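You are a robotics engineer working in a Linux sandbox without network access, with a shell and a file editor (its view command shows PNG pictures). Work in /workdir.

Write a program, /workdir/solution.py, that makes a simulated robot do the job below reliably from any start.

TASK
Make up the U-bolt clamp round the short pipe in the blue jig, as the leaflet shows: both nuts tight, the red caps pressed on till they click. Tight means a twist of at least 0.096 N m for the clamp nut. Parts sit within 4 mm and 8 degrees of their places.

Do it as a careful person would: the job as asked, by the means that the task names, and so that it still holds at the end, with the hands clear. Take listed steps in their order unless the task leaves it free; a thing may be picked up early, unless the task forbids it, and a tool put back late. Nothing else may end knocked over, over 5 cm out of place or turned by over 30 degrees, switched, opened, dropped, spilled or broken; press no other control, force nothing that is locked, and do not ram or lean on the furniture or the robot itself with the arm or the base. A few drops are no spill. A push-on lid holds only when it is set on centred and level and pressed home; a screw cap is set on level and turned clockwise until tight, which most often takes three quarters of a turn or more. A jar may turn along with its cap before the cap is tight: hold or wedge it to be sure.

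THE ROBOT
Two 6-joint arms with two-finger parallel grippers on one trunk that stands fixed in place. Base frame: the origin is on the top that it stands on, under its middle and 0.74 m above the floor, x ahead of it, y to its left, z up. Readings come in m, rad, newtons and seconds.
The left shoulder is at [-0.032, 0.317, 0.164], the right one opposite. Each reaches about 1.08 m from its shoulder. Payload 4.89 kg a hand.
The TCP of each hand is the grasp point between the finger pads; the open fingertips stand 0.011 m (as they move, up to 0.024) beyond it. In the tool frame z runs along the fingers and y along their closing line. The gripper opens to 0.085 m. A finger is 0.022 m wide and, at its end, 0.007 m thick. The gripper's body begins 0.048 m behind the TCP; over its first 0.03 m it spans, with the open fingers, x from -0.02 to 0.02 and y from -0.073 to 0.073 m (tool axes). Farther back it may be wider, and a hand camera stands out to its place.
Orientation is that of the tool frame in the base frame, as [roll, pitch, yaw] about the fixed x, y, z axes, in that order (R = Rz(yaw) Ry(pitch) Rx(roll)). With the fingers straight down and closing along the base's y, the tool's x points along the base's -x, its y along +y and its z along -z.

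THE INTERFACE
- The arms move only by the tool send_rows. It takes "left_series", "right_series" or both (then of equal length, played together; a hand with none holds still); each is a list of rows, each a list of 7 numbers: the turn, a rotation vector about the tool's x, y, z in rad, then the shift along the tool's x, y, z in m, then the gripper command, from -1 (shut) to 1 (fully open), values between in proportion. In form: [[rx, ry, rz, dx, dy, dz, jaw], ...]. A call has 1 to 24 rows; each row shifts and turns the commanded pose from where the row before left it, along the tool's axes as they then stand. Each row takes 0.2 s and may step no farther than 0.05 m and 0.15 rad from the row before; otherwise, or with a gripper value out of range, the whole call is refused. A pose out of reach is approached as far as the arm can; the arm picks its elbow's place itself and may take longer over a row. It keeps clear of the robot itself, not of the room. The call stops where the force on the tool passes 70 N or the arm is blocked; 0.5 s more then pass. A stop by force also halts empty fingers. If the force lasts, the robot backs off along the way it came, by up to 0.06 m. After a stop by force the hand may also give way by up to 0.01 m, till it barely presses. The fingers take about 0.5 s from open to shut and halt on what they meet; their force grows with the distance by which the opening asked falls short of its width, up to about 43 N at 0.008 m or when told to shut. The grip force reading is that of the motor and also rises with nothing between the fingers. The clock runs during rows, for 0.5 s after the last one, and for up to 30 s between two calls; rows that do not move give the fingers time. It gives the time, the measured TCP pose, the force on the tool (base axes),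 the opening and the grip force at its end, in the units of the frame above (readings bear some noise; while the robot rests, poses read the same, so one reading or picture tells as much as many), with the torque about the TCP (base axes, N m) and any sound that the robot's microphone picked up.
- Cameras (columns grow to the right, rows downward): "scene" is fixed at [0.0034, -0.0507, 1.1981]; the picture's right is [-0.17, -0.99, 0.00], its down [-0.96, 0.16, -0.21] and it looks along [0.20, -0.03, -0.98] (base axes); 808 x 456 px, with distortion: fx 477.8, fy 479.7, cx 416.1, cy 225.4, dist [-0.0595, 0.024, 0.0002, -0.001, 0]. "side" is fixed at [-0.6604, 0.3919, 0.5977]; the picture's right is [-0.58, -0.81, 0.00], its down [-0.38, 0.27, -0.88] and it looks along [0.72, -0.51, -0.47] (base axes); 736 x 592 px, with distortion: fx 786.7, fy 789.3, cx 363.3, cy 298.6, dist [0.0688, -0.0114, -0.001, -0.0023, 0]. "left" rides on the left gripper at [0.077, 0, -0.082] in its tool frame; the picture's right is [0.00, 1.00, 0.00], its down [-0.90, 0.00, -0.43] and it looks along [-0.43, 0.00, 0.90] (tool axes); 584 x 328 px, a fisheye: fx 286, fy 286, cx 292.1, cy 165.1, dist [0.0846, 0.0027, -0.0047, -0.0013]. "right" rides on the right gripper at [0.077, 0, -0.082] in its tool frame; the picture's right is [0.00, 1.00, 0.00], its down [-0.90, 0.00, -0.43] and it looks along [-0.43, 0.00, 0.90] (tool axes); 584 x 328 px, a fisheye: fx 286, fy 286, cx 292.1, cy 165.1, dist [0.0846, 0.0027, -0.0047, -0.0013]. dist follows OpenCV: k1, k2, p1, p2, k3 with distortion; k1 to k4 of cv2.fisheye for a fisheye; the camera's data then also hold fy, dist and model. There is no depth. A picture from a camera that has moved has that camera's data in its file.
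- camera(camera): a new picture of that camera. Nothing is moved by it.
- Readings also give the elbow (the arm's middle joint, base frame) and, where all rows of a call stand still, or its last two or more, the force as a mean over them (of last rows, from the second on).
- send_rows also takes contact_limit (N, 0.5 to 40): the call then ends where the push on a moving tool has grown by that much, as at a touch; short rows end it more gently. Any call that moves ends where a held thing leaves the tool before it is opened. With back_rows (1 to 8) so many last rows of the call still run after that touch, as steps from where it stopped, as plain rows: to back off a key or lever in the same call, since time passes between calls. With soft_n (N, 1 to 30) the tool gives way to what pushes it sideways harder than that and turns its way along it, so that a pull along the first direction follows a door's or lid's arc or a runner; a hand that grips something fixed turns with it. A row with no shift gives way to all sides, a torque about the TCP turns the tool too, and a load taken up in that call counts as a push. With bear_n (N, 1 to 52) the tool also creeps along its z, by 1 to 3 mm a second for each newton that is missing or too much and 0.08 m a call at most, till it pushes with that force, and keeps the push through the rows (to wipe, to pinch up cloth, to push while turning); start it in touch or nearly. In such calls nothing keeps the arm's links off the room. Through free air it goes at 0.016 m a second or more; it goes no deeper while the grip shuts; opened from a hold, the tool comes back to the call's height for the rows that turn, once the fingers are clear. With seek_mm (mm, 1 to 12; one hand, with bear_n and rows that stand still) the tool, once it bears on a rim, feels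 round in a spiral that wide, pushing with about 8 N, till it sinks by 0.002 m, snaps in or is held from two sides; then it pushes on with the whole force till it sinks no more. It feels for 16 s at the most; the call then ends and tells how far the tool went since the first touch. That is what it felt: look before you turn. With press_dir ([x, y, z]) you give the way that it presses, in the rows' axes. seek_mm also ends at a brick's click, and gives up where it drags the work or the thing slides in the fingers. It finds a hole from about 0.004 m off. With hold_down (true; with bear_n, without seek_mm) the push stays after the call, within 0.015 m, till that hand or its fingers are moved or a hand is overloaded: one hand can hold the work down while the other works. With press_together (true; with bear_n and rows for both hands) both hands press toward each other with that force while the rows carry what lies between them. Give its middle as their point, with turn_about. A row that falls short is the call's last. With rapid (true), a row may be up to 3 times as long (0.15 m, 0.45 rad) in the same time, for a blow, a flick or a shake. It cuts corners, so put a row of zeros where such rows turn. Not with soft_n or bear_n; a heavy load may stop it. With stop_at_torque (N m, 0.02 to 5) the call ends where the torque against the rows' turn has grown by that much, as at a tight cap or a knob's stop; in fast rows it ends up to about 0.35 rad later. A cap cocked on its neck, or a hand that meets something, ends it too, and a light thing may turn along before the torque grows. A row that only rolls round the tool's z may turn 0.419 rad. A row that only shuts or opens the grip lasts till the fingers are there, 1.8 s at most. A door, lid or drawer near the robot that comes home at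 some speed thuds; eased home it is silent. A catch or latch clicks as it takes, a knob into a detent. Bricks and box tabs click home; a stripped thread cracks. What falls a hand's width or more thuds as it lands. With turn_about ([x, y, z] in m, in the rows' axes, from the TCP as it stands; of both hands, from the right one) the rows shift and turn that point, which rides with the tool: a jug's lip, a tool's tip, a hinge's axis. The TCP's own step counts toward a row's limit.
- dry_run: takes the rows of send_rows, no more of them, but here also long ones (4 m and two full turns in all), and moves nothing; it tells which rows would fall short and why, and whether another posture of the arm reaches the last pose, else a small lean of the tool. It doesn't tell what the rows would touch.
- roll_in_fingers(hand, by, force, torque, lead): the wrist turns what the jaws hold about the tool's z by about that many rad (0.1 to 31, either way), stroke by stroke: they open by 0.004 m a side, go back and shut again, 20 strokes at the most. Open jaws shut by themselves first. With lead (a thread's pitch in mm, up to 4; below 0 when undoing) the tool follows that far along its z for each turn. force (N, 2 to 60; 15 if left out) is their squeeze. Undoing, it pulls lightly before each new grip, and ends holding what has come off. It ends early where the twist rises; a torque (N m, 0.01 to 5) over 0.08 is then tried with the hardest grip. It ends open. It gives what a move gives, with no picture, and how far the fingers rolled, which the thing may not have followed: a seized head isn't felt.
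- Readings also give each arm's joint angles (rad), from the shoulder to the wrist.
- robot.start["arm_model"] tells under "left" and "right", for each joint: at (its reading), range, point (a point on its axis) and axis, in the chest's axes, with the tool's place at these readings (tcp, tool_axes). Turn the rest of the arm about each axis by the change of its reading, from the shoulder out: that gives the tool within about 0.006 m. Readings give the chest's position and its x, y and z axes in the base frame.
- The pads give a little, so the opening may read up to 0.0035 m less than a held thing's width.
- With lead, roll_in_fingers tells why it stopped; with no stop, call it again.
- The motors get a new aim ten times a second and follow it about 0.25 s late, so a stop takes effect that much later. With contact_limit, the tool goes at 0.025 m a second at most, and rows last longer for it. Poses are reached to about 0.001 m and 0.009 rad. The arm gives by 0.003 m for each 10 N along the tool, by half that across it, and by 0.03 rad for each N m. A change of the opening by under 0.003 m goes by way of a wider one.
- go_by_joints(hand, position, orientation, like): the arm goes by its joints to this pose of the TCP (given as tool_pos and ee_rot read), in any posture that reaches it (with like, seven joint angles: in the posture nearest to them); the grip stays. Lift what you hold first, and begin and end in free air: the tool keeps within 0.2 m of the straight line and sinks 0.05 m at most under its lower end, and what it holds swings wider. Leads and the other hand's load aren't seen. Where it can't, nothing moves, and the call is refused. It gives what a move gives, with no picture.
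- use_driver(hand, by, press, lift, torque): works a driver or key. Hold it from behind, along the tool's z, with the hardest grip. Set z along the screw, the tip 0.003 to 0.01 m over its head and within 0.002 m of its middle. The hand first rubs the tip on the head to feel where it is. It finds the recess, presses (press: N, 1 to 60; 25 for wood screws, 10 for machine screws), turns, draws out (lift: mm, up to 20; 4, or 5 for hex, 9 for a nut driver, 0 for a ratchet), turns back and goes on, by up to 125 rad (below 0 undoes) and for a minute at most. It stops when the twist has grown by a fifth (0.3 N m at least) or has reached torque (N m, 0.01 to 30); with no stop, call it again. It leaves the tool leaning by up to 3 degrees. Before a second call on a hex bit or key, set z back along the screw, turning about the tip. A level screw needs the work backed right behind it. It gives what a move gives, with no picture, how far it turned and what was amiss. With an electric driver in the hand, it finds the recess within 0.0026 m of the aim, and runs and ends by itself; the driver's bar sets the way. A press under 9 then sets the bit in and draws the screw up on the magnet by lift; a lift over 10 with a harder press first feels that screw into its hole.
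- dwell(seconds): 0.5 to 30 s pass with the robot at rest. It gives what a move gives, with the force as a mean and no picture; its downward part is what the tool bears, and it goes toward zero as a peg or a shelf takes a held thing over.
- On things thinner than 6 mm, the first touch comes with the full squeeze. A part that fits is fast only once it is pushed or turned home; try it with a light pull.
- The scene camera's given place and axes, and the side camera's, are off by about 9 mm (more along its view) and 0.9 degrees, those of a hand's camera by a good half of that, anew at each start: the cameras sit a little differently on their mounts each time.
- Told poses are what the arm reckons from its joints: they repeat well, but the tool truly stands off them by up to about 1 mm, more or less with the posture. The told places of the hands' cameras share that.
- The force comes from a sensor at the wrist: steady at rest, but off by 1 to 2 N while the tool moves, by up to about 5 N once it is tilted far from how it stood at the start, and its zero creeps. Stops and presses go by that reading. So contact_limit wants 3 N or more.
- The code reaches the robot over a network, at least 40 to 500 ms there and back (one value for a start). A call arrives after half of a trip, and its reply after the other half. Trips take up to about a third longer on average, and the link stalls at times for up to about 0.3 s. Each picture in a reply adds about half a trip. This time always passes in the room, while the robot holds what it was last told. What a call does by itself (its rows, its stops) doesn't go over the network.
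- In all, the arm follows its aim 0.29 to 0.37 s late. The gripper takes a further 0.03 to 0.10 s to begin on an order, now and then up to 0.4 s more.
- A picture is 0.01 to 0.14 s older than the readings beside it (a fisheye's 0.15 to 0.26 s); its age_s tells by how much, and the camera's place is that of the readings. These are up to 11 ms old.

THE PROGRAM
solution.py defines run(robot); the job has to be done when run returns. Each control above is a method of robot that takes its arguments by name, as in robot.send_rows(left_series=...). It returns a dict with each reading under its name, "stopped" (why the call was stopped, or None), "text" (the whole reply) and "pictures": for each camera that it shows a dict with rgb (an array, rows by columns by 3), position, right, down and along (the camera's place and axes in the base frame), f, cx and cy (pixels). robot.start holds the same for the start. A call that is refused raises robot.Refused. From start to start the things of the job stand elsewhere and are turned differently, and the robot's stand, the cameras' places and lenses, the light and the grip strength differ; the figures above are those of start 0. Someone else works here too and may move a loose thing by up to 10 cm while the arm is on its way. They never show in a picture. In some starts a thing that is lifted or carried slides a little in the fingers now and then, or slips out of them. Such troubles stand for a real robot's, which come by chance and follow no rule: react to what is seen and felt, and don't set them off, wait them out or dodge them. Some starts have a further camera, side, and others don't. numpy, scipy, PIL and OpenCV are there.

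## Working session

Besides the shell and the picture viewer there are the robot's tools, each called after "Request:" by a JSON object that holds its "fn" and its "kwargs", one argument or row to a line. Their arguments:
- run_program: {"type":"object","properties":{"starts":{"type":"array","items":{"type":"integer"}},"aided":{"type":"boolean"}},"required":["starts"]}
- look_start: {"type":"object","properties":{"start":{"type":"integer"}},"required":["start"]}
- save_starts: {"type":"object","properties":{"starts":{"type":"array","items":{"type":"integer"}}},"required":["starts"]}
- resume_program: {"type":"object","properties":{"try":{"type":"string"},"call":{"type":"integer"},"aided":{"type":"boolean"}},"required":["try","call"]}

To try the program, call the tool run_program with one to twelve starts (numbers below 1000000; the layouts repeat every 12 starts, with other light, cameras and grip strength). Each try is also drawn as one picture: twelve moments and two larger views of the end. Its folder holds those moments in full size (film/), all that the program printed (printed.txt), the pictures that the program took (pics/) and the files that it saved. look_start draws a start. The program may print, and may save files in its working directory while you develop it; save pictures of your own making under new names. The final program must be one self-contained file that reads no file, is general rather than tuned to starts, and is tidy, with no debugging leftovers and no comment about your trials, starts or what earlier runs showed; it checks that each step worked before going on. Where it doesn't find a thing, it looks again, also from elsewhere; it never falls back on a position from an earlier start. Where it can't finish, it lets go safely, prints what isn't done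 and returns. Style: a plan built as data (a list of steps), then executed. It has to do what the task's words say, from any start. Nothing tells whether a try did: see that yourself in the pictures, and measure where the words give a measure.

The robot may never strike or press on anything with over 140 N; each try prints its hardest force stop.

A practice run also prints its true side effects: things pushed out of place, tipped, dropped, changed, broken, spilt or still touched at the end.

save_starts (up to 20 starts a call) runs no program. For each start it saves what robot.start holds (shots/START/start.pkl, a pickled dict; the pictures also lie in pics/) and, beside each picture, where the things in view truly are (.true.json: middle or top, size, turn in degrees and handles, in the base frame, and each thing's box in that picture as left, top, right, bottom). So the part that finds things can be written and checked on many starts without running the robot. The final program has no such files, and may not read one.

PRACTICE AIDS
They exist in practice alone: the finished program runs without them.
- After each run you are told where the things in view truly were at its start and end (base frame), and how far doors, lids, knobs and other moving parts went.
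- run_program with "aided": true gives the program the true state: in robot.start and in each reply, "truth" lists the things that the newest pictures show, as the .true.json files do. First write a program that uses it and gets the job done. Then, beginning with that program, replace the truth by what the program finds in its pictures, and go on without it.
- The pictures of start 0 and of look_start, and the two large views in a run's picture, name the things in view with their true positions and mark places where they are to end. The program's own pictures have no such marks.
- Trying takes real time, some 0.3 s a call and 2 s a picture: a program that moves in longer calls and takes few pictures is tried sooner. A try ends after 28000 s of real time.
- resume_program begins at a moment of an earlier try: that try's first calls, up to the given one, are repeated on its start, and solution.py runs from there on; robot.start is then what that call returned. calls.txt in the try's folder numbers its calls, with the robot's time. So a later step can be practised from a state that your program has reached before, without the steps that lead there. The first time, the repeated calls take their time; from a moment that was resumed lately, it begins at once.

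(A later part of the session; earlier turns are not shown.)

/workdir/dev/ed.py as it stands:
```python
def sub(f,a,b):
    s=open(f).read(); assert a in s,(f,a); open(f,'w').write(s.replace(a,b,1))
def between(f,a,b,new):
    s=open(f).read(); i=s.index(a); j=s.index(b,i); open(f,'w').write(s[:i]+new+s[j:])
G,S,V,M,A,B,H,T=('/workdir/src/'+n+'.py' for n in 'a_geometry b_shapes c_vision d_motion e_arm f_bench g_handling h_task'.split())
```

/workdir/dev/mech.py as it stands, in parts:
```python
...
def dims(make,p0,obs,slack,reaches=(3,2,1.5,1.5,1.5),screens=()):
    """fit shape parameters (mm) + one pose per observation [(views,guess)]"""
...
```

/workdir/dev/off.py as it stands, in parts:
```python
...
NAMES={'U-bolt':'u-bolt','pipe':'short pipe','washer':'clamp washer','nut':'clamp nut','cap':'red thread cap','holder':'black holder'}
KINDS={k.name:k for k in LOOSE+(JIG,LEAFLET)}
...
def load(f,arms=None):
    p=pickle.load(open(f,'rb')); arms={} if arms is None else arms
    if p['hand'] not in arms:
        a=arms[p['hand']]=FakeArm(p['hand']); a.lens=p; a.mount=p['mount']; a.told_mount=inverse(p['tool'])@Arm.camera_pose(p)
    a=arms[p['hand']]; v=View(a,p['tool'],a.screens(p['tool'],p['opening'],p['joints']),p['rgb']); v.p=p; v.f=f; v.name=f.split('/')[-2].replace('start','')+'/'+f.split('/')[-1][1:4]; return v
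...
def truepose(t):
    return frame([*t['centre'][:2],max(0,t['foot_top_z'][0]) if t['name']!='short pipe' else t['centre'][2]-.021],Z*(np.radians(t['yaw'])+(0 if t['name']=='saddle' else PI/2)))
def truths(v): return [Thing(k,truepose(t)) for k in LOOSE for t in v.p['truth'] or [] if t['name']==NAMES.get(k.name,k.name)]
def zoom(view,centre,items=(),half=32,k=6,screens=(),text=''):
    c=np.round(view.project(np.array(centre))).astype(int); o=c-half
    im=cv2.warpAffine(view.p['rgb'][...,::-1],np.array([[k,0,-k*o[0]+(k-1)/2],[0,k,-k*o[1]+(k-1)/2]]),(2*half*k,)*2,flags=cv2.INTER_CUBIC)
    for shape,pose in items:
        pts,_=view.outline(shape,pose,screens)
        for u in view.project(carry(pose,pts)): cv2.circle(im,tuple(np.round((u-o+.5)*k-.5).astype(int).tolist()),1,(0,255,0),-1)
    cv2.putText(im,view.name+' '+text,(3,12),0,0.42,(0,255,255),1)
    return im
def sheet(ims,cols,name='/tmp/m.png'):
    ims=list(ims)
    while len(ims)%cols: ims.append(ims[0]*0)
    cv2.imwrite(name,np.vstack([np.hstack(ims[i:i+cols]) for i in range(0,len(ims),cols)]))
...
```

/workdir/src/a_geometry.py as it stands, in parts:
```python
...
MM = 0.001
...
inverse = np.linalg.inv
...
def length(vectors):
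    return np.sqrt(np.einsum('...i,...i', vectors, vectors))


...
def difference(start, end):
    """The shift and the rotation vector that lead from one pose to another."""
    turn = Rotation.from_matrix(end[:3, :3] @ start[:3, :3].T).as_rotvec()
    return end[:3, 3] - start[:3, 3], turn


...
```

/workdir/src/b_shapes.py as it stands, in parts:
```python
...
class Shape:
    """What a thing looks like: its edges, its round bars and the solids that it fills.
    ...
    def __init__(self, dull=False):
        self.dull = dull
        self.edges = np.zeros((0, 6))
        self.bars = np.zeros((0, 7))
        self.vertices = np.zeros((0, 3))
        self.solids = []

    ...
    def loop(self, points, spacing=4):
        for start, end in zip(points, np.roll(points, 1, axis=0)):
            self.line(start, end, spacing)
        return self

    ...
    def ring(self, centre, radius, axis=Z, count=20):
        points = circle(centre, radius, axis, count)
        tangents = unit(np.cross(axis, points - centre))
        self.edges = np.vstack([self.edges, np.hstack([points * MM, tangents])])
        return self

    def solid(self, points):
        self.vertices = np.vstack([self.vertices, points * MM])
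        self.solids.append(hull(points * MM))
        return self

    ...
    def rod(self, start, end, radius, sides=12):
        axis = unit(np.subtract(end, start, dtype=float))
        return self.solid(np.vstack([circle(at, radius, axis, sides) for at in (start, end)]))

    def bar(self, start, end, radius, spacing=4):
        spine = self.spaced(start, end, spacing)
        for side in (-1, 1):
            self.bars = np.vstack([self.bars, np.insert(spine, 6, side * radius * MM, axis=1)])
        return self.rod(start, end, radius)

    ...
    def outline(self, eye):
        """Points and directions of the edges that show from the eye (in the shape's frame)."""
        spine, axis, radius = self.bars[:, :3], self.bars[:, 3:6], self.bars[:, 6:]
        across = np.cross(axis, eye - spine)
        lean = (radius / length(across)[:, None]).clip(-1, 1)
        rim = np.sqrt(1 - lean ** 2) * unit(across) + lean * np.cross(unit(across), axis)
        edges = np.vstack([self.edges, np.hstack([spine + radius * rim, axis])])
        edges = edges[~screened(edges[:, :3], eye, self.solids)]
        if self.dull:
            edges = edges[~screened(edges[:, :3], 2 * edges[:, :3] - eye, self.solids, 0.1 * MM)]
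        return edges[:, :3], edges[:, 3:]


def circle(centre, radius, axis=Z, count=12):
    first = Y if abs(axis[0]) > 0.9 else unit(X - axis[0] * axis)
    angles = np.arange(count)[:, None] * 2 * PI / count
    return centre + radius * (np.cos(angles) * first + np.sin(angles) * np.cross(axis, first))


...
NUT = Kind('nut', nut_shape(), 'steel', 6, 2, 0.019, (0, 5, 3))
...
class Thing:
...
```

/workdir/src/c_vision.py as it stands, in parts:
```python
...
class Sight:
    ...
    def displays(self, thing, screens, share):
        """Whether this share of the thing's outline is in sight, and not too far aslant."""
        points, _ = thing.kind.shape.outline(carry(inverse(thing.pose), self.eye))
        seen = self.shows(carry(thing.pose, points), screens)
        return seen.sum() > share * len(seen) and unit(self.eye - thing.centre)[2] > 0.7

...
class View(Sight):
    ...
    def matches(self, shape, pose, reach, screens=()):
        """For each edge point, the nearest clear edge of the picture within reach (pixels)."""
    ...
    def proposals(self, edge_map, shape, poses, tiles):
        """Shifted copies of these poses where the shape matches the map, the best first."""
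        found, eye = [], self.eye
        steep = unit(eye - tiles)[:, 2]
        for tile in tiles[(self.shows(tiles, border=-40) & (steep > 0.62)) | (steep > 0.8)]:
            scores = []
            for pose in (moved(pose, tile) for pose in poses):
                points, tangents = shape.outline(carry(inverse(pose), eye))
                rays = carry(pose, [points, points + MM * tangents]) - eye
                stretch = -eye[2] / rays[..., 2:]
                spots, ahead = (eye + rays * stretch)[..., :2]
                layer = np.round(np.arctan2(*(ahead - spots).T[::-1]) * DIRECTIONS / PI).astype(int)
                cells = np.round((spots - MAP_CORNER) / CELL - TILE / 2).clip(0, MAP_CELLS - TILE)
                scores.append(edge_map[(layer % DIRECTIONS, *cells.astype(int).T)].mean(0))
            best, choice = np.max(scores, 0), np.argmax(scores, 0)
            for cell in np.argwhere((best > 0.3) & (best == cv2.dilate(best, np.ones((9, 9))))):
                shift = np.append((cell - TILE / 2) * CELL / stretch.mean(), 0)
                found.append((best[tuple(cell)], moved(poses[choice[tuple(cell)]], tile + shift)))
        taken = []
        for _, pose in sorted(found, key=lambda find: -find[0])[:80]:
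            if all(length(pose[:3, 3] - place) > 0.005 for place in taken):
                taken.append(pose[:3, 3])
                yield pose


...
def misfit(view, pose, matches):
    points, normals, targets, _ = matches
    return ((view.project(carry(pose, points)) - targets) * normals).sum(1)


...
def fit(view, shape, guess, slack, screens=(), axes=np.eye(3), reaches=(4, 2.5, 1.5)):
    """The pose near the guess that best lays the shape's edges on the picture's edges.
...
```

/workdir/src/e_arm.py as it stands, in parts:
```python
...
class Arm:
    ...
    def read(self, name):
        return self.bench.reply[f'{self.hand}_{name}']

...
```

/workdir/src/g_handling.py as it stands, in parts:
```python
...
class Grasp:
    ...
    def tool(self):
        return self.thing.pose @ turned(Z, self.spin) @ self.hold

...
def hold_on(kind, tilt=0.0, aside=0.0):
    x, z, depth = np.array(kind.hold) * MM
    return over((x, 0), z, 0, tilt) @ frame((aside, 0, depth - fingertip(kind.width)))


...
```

View /tmp/m.png

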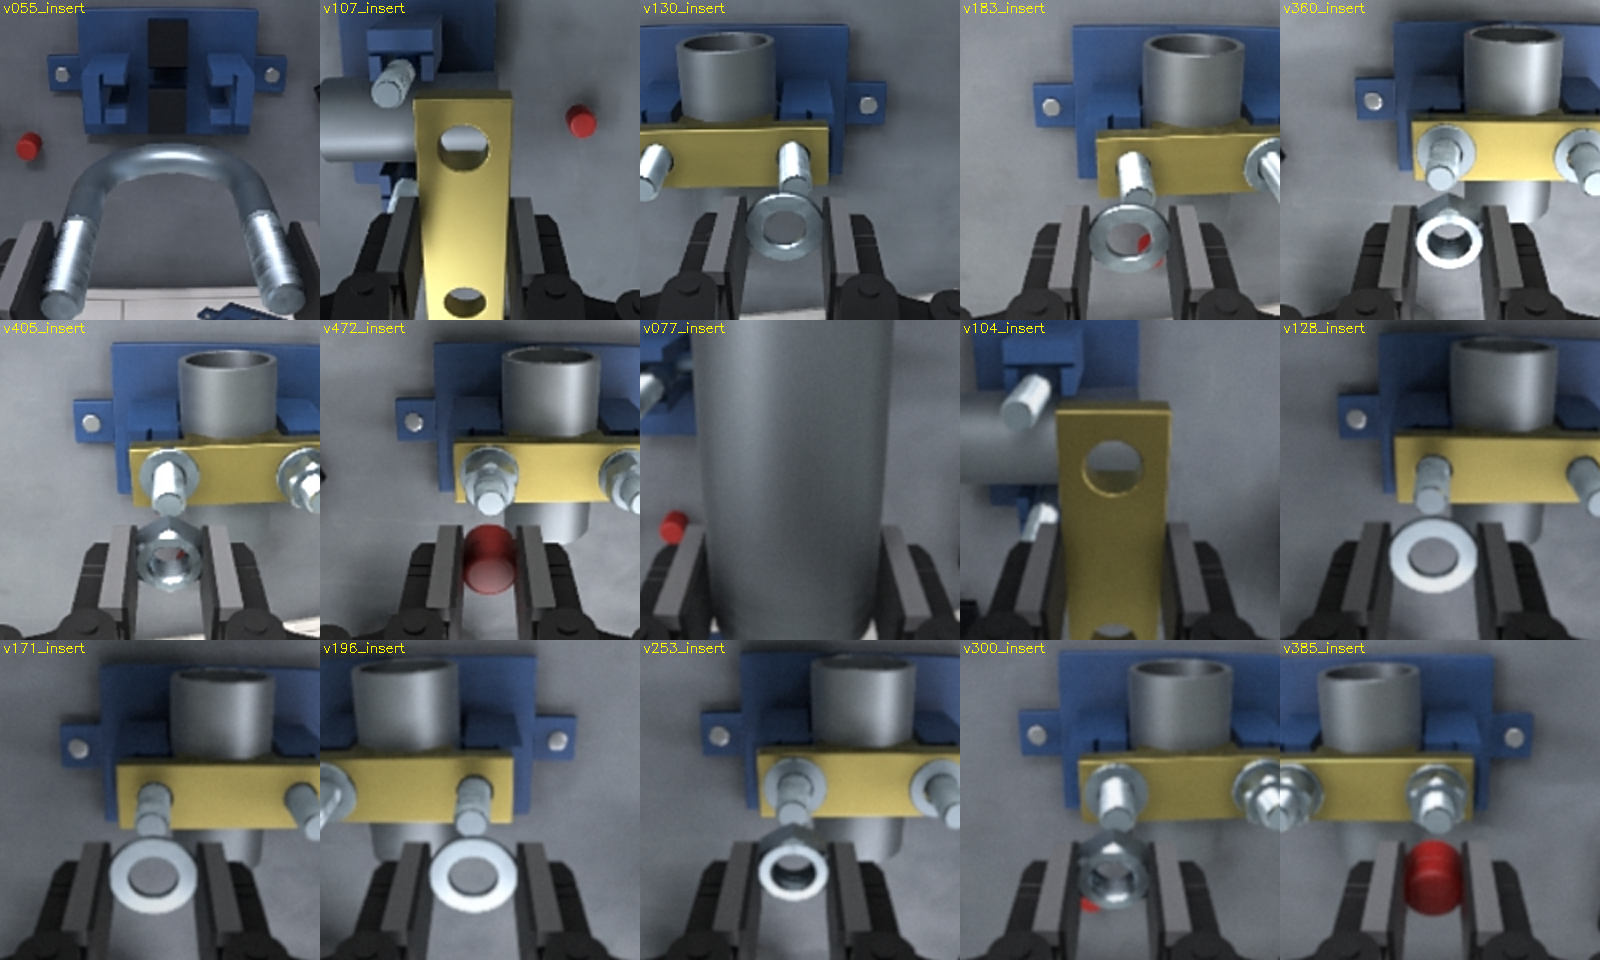

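```bash
cd /workdir && cat > /tmp/t6.py <<'E'
exec(open('/workdir/dev/off.py').read())
ims=[]
def tr(v,k,c): return min([t for t in v.p['truth'] if t['name']==NAMES.get(k.name,k.name)],key=lambda t:length(t['centre']-c))
for r,n in[(20,360),(20,405),(31,253),(28,247),(20,130),(28,137),(31,128),(20,472),(31,385)]:
    v=load(glob.glob(f'runs/015_start{r}/v{n:03d}*')[0]); k=KINDS[v.p['load']]; P=v.tool@inverse(hold_on(k)); t=tr(v,k,P[:3,3]); P[:3,3]=t['centre']-Z*(k.shape.edges[:,2].max()/2)
    P,s=fit(v,k.shape,P,[.001,.001,0,0,0,0]); ims.append(zoom(v,t['centre'],[(k.shape,P)],32,5,text=f'{s:.2f}'))
for r in(20,28,31):
    for f in sorted(glob.glob(f'runs/015_start{r}/v*pick_up*')):
        v=load(f)
        if v.tool[2,3]<.08:
            t=min(truths(v),key=lambda t:length(t.centre-v.tool[:3,3]))
            if t.kind is NUT:
                P,s=fit(v,NUT.shape,t.pose,[.004,.004,0,0,0,.4]); ims.append(zoom(v,t.centre,[(NUT.shape,P)],20,8,text=f'{s:.2f} {(v.tool[:3,:3].T@(P-t.pose)[:3,3]*1000).round(1)}'))
n=0
for f in sorted(glob.glob(f'runs/015_start31/v4[2-9]*'))[::2]:
    v=load(f)
    for t in v.p['truth']:
        if 'cap' in t['name'] and t['tilt']>45: ims.append(zoom(v,t['centre'],[],20,8))
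sheet(ims[:20],5)
E
python /tmp/t6.py
```

```text
(no output)
```

View /tmp/m.png

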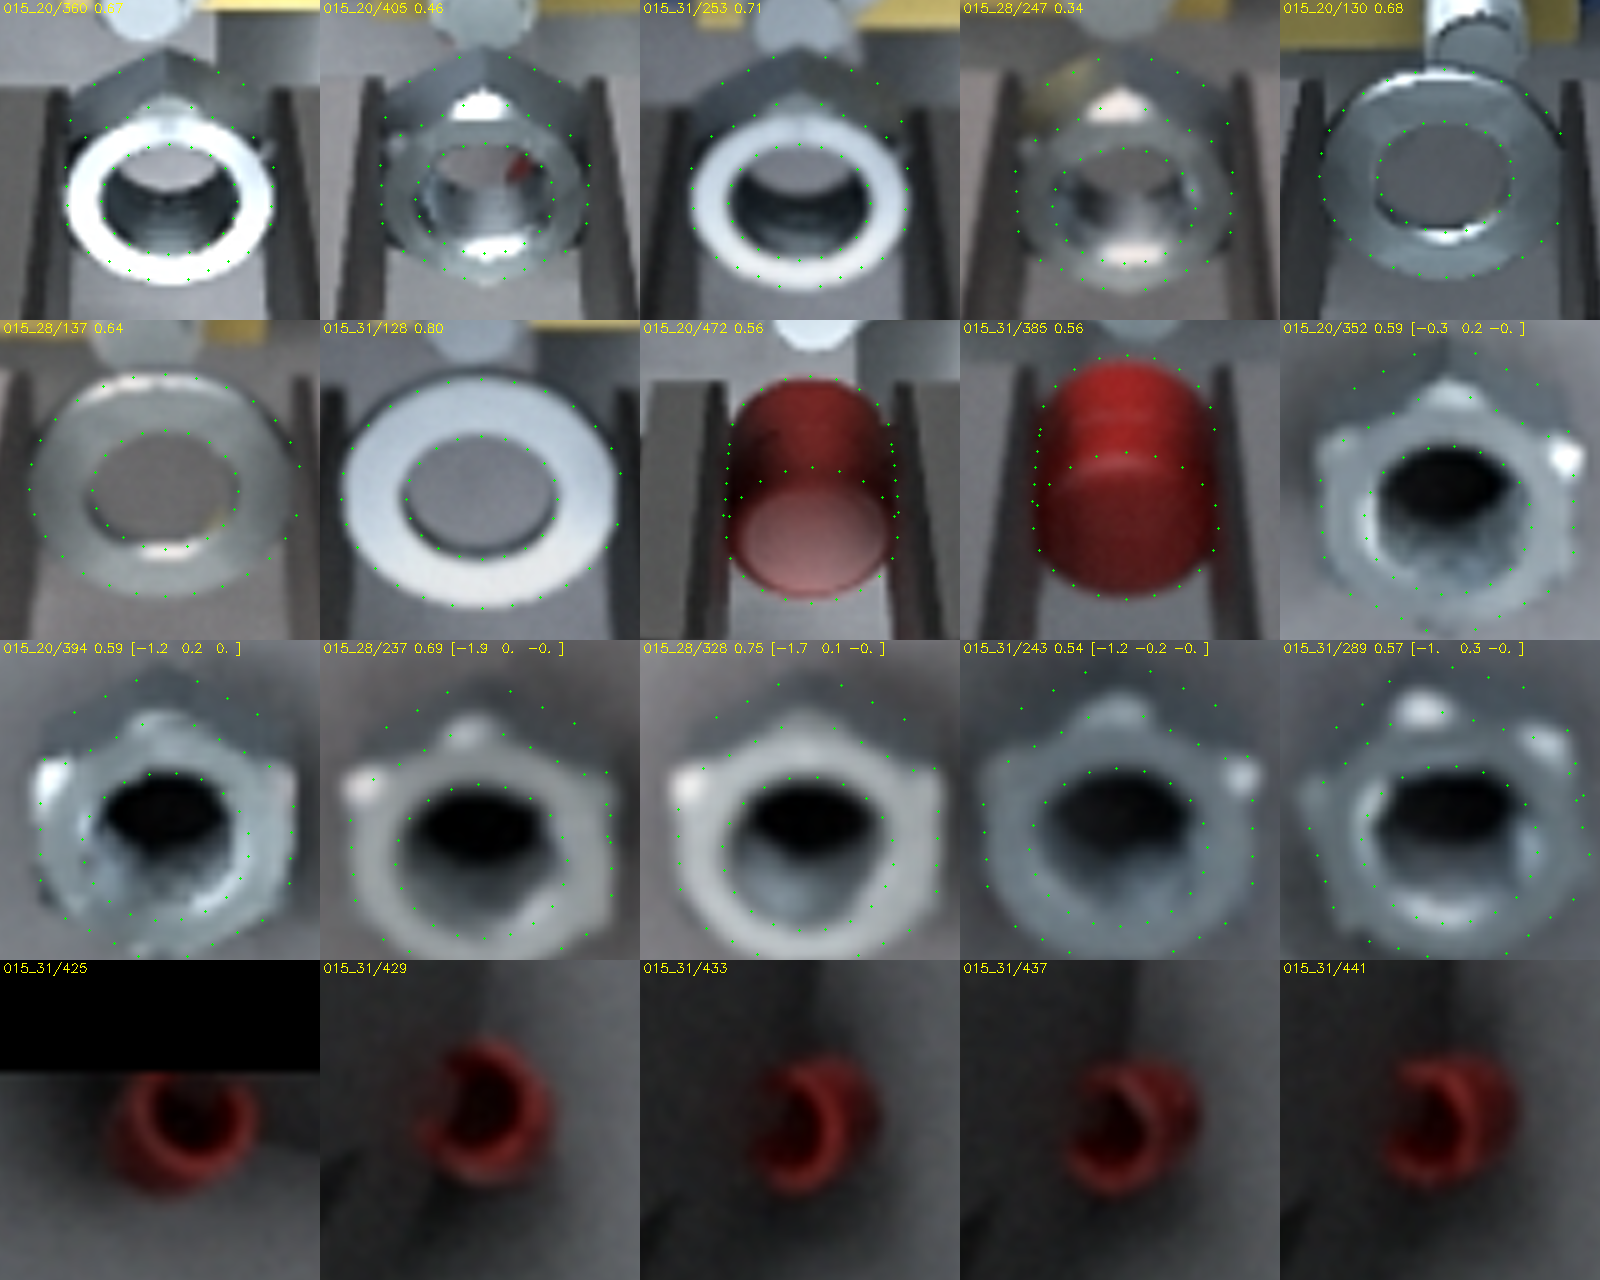

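```bash
cd /workdir && python - <<'E'
exec(open('dev/ed.py').read())
sub(S,"        self.vertices = np.zeros((0, 3))\n","        self.bores = np.zeros((0, 10))\n        self.vertices = np.zeros((0, 3))\n")
sub(S,"    def solid(self, points):",'''    def bore(self, mouth, radius, depth, throat):
        """A hole down from its mouth; its lower rim, as wide as the throat, is seen through it."""
        rim = Shape().ring(mouth - depth * Z, throat).edges
        opening = np.tile(np.append(mouth, radius) * MM, (len(rim), 1))
        self.bores = np.vstack([self.bores, np.hstack([rim, opening])])
        return self.ring(mouth, radius)

    def solid(self, points):''')
sub(S,"        return edges[:, :3], edges[:, 3:]",'''        rim, mouth = self.bores[:, :3], self.bores[:, 6:9]
        exits = rim + (eye - rim) * (mouth - rim)[:, 2:] / np.maximum((eye - rim)[:, 2:], MM)
        edges = np.vstack([edges, self.bores[length(exits - mouth) < self.bores[:, 9], :6]])
        return edges[:, :3], edges[:, 3:]''')
sub(V,".T)].mean(0))",".T)].sum(0)\n                              / (len(spots) + 1))")
E
cat > dev/dims.py <<'E'
exec(open('/workdir/dev/off.py').read())
MAKE={'nut':(lambda a,b,c,d,e,f:Shape().bore((0,0,10),a,d,c).ring((0,0,10),b,count=24).loop(circle((0,0,f),e,count=6),2.7).rod((0,0,0),(0,0,8.6),e,6).rod((0,0,8),(0,0,10),b),[6.1,9.3,5.4,9.3,10.8,.7]),
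 'washer':(lambda a,b,c:Shape().bore((0,0,2.5),a,c,a).ring((0,0,2.5),b,count=28).ring((0,0,2.5-c),b,count=20).rod((0,0,0),(0,0,2.5),12,16),[6.5,12,2.5]),
 'cap':(lambda a,b,c,d:Shape().bar((0,0,0),(0,0,c),a,3).ring((0,0,c),b).ring((0,0,0),d),[7.9,7.6,14.6,7.9])}
k=KINDS[sys.argv[1]]; make,p=MAKE[k.name]; p=np.array(p,float); H={'nut':.01,'washer':.0025,'cap':.015}[k.name]; obs=[]
for f in sorted(glob.glob('/workdir/runs/015*/v*')):
    if not('pick_up' in f or 'insert' in f): continue
    v=load(f)
    for t in v.p['truth']:
        if t['name']==NAMES[k.name] and t['tilt']<4 and length(t['centre']-v.tool[:3,3])<(.04 if v.p['load'] else .15) and (v.p['load'] or t['centre'][2]<.04):
            P=v.tool@inverse(hold_on(k)) if v.p['load'] else truepose(t)
            if v.p['load']: P[:3,3]=t['centre']-Z*H/2
            if v.displays(Thing(k,P),[],.7): obs.append((v,P,bool(v.p['load'])))
print(k.name,len(obs),sum(o[2] for o in obs))
def score(sh,show=False,z=0):
    R=[fit(v,sh,P,[.002,.002,z*h,0,0,.2*(k is NUT and not h)],reaches=(3,2,1.5)) for v,P,h in obs]
    S=[]
    for (v,_,_),(P,_) in zip(obs,R): m=v.matches(sh,P,1.5); S.append((m[3]*np.exp(-(misfit(v,P,m)/.7)**2)).mean())
    if show:
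        D=np.array([v.tool[:3,:3].T@(Q-P)[:3,3]*1000 for (v,P,h),(Q,s) in zip(obs,R)]); h=np.array([o[2] for o in obs]); s=np.array([r[1] for r in R])
        for m,n in((h,'hand'),(~h,'table')): print('  ',n,'z',z,'mean',D[m].mean(0).round(2),'sd',D[m].std(0).round(2),'support',np.percentile(s[m],[0,10,50]).round(2))
    return np.mean(S)
print('old',score(k.shape,True)); best=score(make(*p),True); print('new',best)
for step in(.3,.15):
    for i in range(len(p)):
        for sg in(-1,1):
            while True:
                q=p.copy(); q[i]+=sg*step; s=score(make(*q))
                if s<=best+.001: break
                p,best=q,s
print(p,best); score(make(*p),True); score(make(*p),True,.003)
E
export OMP_NUM_THREADS=1; (python dev/dims.py nut > /tmp/a.txt & (python dev/dims.py washer; python dev/dims.py cap) > /tmp/b.txt; wait); cat /tmp/a.txt /tmp/b.txt
```

```text
nut 26 12
   hand z 0 mean [-1.09  0.26  0.06] sd [0.78 0.3  0.11] support [0.25 0.34 0.43]
   table z 0 mean [-0.97  0.15 -0.  ] sd [0.57 0.54 0.  ] support [0.39 0.49 0.6 ]
old 0.3925310105049513
   hand z 0 mean [-1.12  0.14  0.06] sd [0.31 0.32 0.08] support [0.32 0.39 0.46]
   table z 0 mean [-0.89  0.15 -0.  ] sd [0.5  0.48 0.  ] support [0.4  0.47 0.56]
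new 0.40749309237039044
[ 5.5  9.3  5.4  9.  11.1  0.7] 0.43493893615706025
   hand z 0 mean [-1.17  0.12  0.07] sd [0.41 0.29 0.1 ] support [0.35 0.39 0.46]
   table z 0 mean [-0.57  0.15 -0.  ] sd [0.63 0.46 0.  ] support [0.46 0.49 0.61]
   hand z 0.003 mean [-1.51  0.1   0.63] sd [0.8  0.28 1.05] support [0.36 0.42 0.48]
   table z 0.003 mean [-0.57  0.15 -0.  ] sd [0.63 0.46 0.  ] support [0.46 0.49 0.61]
washer 26 10
   hand z 0 mean [-0.49  0.03 -0.03] sd [0.22 0.37 0.05] support [0.5  0.51 0.63]
   table z 0 mean [-0.38 -0.16  0.  ] sd [0.3  0.48 0.  ] support [0.9  0.91 0.94]
old 0.7144349874657882
   hand z 0 mean [-0.52 -0.07 -0.03] sd [0.23 0.34 0.05] support [0.42 0.45 0.62]
   table z 0 mean [-0.51 -0.17  0.  ] sd [0.3  0.51 0.  ] support [0.79 0.8  0.88]
new 0.6134018003324603
[ 6.65 12.    2.2 ] 0.6242892545794716
   hand z 0 mean [-0.55 -0.02 -0.03] sd [0.25 0.42 0.05] support [0.45 0.47 0.6 ]
   table z 0 mean [-0.54 -0.18  0.  ] sd [0.31 0.51 0.  ] support [0.82 0.82 0.9 ]
   hand z 0.003 mean [-1.32 -0.07  0.78] sd [2.33 0.37 3.12] support [0.55 0.57 0.61]
   table z 0.003 mean [-0.54 -0.18  0.  ] sd [0.31 0.51 0.  ] support [0.82 0.82 0.9 ]
cap 11 2
   hand z 0 mean [-0.21  0.46  0.  ] sd [0.46 0.2  0.  ] support [0.55 0.55 0.56]
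   table z 0 mean [-0.1  -0.33 -0.01] sd [0.55 0.62 0.04] support [0.6  0.66 0.77]
old 0.5536568484000882
   hand z 0 mean [-0.21  0.46  0.  ] sd [0.46 0.2  0.  ] support [0.55 0.55 0.56]
   table z 0 mean [-0.1  -0.33 -0.01] sd [0.55 0.62 0.04] support [0.6  0.66 0.77]
new 0.5536568484000882
[ 7.75  7.45 13.85  7.75] 0.6481228635162357
   hand z 0 mean [-0.62  0.35  0.  ] sd [0.3  0.17 0.  ] support [0.51 0.52 0.57]
   table z 0 mean [-0.25 -0.32 -0.02] sd [0.58 0.64 0.04] support [0.7  0.74 0.8 ]
   hand z 0.003 mean [ 0.27  0.38 -1.22] sd [0.28 0.14 0.05] support [0.53 0.54 0.59]
   table z 0.003 mean [-0.25 -0.32 -0.02] sd [0.58 0.64 0.04] support [0.7  0.74 0.8 ]
```

```bash
cd /workdir && python - <<'E'
exec(open('dev/ed.py').read())
f='dev/dims.py'
sub(f,"MAKE={",'''MAKE={'nut1':(lambda h,a,b,c,d,e:Shape().bore((0,0,h),a,h-d,c).ring((0,0,h),b,count=24).loop(circle((0,0,.5),e,count=6),2.7).rod((0,0,0),(0,0,8.6),e,6).rod((0,0,8),(0,0,h),b),[11,6.1,9.3,5.4,1,10.9]),
 'nut2':(lambda h,a,b,e:Shape().ring((0,0,h),a).ring((0,0,h),b,count=24).loop(circle((0,0,.5),e,count=6),2.7).rod((0,0,0),(0,0,8.6),e,6).rod((0,0,8),(0,0,h),b),[11,6.1,9.3,10.9]),
 'nut3':(lambda h,a,b,e:Shape().ring((0,0,h),a).loop(circle((0,0,h-b),e,count=6),2.7).loop(circle((0,0,.5),e,count=6),2.7).rod((0,0,0),(0,0,9.6),e,6),[11,6.1,.3,10.9]),
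''')
sub(f,"k=KINDS[sys.argv[1]]; make,p=MAKE[k.name]","k=KINDS[sys.argv[1].strip('1234')]; make,p=MAKE[sys.argv[1]]")
sub(f,"print('old',score(k.shape,True)); best=score(make(*p),True); print('new',best)","best=score(make(*p),True); print(sys.argv[1],best)")
sub(f,"; score(make(*p),True,.003)","")
sub(f,"    return np.mean(S)","        print('   yaw sd',np.degrees(np.sqrt(np.mean([difference(P,Q)[1][2]**2 for (v,P,h),(Q,s) in zip(obs,R) if not h]))))\n    return np.mean(S)")
E
export OMP_NUM_THREADS=1; (python dev/dims.py nut1 > /tmp/a.txt & (python dev/dims.py nut2; python dev/dims.py nut3) > /tmp/b.txt; wait); cat /tmp/a.txt /tmp/b.txt
```

```text
nut 26 12
   hand z 0 mean [-0.91  0.22  0.05] sd [0.45 0.31 0.07] support [0.28 0.43 0.5 ]
   table z 0 mean [-0.58  0.11 -0.  ] sd [0.47 0.34 0.  ] support [0.37 0.45 0.56]
   yaw sd 12.315126104985847
nut1 0.4204061900327988
[10.25  6.1   9.3   5.25  1.15 11.2 ] 0.44024941339927953
   hand z 0 mean [-1.21  0.17  0.06] sd [0.4  0.28 0.07] support [0.26 0.41 0.54]
   table z 0 mean [-0.82  0.13 -0.  ] sd [0.56 0.45 0.  ] support [0.41 0.47 0.59]
   yaw sd 5.439673741590739
nut 26 12
   hand z 0 mean [-0.98  0.21  0.07] sd [0.55 0.3  0.1 ] support [0.4  0.48 0.52]
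   table z 0 mean [-0.34  0.04  0.  ] sd [0.79 0.43 0.  ] support [0.36 0.46 0.58]
   yaw sd 12.599508014359548
nut2 0.4381130516118898
[10.85  6.1   9.15 10.9 ] 0.4473715157218455
   hand z 0 mean [-1.    0.19  0.07] sd [0.54 0.32 0.1 ] support [0.44 0.51 0.57]
   table z 0 mean [-0.51  0.08 -0.  ] sd [0.62 0.37 0.  ] support [0.42 0.47 0.59]
   yaw sd 9.761319923220215
nut 26 12
   hand z 0 mean [-0.82  0.21  0.05] sd [0.53 0.31 0.06] support [0.27 0.39 0.48]
   table z 0 mean [-0.46  0.12 -0.  ] sd [0.54 0.37 0.  ] support [0.39 0.49 0.62]
   yaw sd 3.6999657800457952
nut3 0.40685281356081876
[11.    6.1   1.2  10.75] 0.44315586692247305
   hand z 0 mean [-0.99  0.24  0.07] sd [0.5  0.32 0.1 ] support [0.41 0.43 0.53]
   table z 0 mean [-0.62  0.13 -0.  ] sd [0.58 0.42 0.  ] support [0.4  0.5  0.63]
   yaw sd 1.6115467334570048
```

```bash
cd /workdir && for r in 20 28 31; do echo $r; grep -E "STEP|feel<insert" runs/015_start$r/log.txt | sed -E 's/.*cpu[0-9]+ \[ *([-0-9.]+) +([-0-9.]+) +([-0-9.]+) *\] F \[[^,]*,[^,]*, ([^]]*)\].*op [0-9.]+ [0-9.]+ (T?).*/\1,\2,\3(\4\5)/' | tr '\n' ' ' | sed 's/STEP/\n/g' | cut -c1-420 | grep '('; done; grep "roll<" runs/015_start{28,31}/log.txt | cut -c14-240 | sed 's/the twist at the wrist rose to the torque asked for/TW/'; python - <<'E'
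import pickle
d=pickle.load(open('/workdir/shots/0/start.pkl','rb')); print([j['range'] for j in d['arm_model']['right']['joints']] if 'joints' in d['arm_model']['right'] else d['arm_model']['right'].keys())
E
```

```text
20
 stand the U-bolt in the jig #38 191.1,-80.4,88.5(0.1T) 
 lay the pipe between its legs #60 218.9,-79.4,54.4(-2.8T) 
 put the saddle over the legs #93 191.,-78.3,92.8(-1.7T) 
 put on the left washer #117 191.,-48.9,115.5(0.6T) 191.4,-50.,115.2(0.6T) 189.3,-49.3,115.1(0.5T) 190.9,-49.1,114.9(0.5T) 190.6,-50.7,115.1(0.1T) 192.7,-49.5,94.4(0.5T) 
 put on the right washer #167 187.9,-105.8,119.(0.2T) 188.2,-106.3,118.5(-0.5T) 186.2,-106.1,118.5(0.5T) 187.5,-104.4,118.4(0.6T) 187.,-107.9,118.5(0.4T) 189.1,-105.3,118.2(0.3T) 184.5,-106.6,118.3(1.1T) 191.2,-106.4,118.8(-0.3T) 192.8,-105.9,118.(0.3T) 190.,-106.2,118.2(0.6T) 191.,-105.,117.9(0.6T) 191.6,-107.4,118.1(0.3T) 193.4,-105.6,117.7(0.2T) 189.4,-106.4,117.7(0.1T) 194.4,-105.9,97.7(0.5T) 195.2,-106.2,97.6(0.
 put on the left nut #347 189.2,-50.3,110.7(-0.2T) 
 put on the right nut #390 192.5,-107.9,111.4(-0.4T) 
 put on the left cap #457 198.2,-52.7,122.3(-0.1T) 
28
 stand the U-bolt in the jig #40 190.3,-79.5,88.8(0.4) 190.2,-79.6,87.8(-1.7T) 
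 lay the pipe between its legs #66 218.4,-79.6,54.8(-1.9T) 
 put the saddle over the legs #94 190.2,-80.6,88.6(0.5T) 
 put on the left washer #119 188.1,-53.2,117.7(-0.2T) 189.4,-52.9,117.4(0.3T) 186.1,-52.4,117.2(0.1T) 188.2,-51.6,117.(0.9T) 188.9,-53.7,116.8(0.8T) 190.3,-53.,97.(0.8T) 
 put on the right washer #168 188.5,-108.8,118.(-0.3T) 189.3,-108.4,117.1(0.2T) 186.6,-107.5,116.9(0.1T) 188.2,-107.9,116.2(0.1T) 186.9,-109.3,116.4(1.2T) 191.1,-108.1,107.(0.4T) 185.9,-108.8,116.2(0.4T) 193.9,-108.6,97.(0.9T) 
 put on the left nut #233 192.1,-52.6,121.8(0.6T) 193.7,-52.5,122.(0.7T) 190.8,-52.6,111.4(-0.1T) 192.1,-51.2,122.8(0.3T) 191.4,-53.,111.9(-2.6T) 194.2,-53.3,122.8(0.8T) 189.6,-52.4,122.6(0.6T) 186.9,-54.4,113.2(-1.1T) 
 put on the right nut #324 192.9,-107.9,122.8(0.6T) 194.2,-107.6,123.(0.5T) 190.7,-107.,112.4(-0.4T) 191.6,-106.6,113.1(-0.7T) 192.,-108.6,124.5(-0.3T) 195.7,-107.8,124.3(0.2T) 190.1,-107.9,124.3(0.4T) 193.8,-105.,124.4(0.4T) 195.5,-106.8,124.6(0.5T) 193.,-105.7,124.3(0.0T) 193.5,-103.9,124.3(0.5T) 194.3,-107.7,124.3(0.1T) 196.1,-105.7,124.1(0.0T) 191.1,-105.6,113.7(-4.0T) 195.2,-105.6,124.6(0.6T) 195.1,-106.3,124.3(
31
 stand the U-bolt in the jig #40 192.1,-80.1,87.9(-2.5T) 
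 lay the pipe between its legs #62 221.5,-79.4,55.5(-2.8T) 
 put the saddle over the legs #89 191.3,-78.2,87.8(-1.2T) 
 put on the left washer #114 193.,-50.5,116.9(0.8T) 194.9,-50.5,116.7(-0.1T) 190.9,-50.7,115.(-0.7T) 192.3,-49.2,116.7(0.6T) 192.3,-52.2,116.7(0.9T) 194.9,-51.1,116.7(1.0T) 190.8,-50.8,104.8(0.1T) 189.3,-50.3,95.8(0.7T) 
 put on the right washer #183 193.1,-106.8,118.7(0.8T) 193.5,-106.2,118.7(1.0T) 191.1,-106.9,104.1(-0.1T) 193.2,-105.6,117.3(0.3T) 192.4,-108.2,117.2(1.0T) 194.4,-106.3,117.2(0.1T) 190.8,-106.4,96.2(0.6T) 
 put on the left nut #239 190.2,-50.5,116.6(1.1T) 
 put on the right nut #281 194.1,-106.2,123.3(0.8T) 195.,-106.7,123.5(0.7T) 191.4,-107.2,112.4(-2.2T) 
 put on the left cap #370 190.3,-50.7,115.1(1.3T) 
t28/log.txt:#310 roll<screw<run_down l 601.7 cpu75 [190.2 -52.8 100. ] F [0.7, 1.0, 0.2] op 0.0292 0.1  {'fingers rolled': 13.998, 'strokes': 6}
t28/log.txt:#314 roll<screw<run_down l 664.8 cpu75 [190.  -52.  101.8] F [0.5, 0.4, 0.0] op 0.0337 0.0  {'fingers rolled': 13.998, 'strokes': 6}
t28/log.txt:#320 roll<screw<run_down l 725.5 cpu75 [190.3 -52.3 100.7] F [0.1, 0.8, -0.4] op 0.0337 0.0 TW {'fingers rolled': 9.983, 'strokes': 6}
t31/log.txt:#264 roll<screw<run_down r 568.7 cpu76 [190.4 -52.2 101.5] F [0.0, -0.3, 0.0] op 0.0288 0.1  {'fingers rolled': 13.998, 'strokes': 5}
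t31/log.txt:#271 roll<screw<run_down r 632.4 cpu76 [190.  -51.8 102. ] F [0.2, -0.4, -0.3] op 0.0332 0.0  {'fingers rolled': 13.998, 'strokes': 6}
t31/log.txt:#277 roll<screw<run_down r 688.8 cpu77 [189.6 -51.4 103.8] F [-0.1, -0.6, -0.1] op 0.0332 0.1 TW {'fingers rolled': 10.175, 'strokes': 6}
t31/log.txt:#324 roll<screw<run_down r 816.0 cpu82 [ 189.9 -107.5   98.1] F [-0.1, -0.2, 0.1] op 0.0288 0.1  {'fingers rolled': 13.998, 'strokes': 6}
t31/log.txt:#330 roll<screw<run_down r 876.0 cpu82 [ 190.  -107.3  100.9] F [0.0, -0.2, -0.5] op 0.0332 0.0  {'fingers rolled': 13.998, 'strokes': 6}
t31/log.txt:#336 roll<screw<run_down r 932.3 cpu82 [ 189.8 -107.9  100.4] F [0.6, 0.3, -0.1] op 0.0332 0.1 TW {'fingers rolled': 10.35, 'strokes': 6}
t31/log.txt:#347 roll<screw<tighten r 959.7 cpu82 [190.9 -51.2 101.9] F [-0.2, -0.1, -0.3] op 0.032 0.1 TW {'fingers rolled': 0.14, 'strokes': 2}
t31/log.txt:#355 roll<screw<tighten r 983.9 cpu82 [ 190.  -107.4  101. ] F [0.2, -0.3, -0.3] op 0.0291 0.1 TW {'fingers rolled': 0.14, 'strokes': 2}
t31/log.txt:#366 roll<screw<tighten r 1010.8 cpu82 [189.7 -51.2 101.3] F [-0.3, -0.1, 0.1] op 0.0291 0.0 TW {'fingers rolled': 0.0, 'strokes': 2}
dict_keys(['at', 'range', 'point', 'axis', 'slides', 'tcp', 'tool_axes'])
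```

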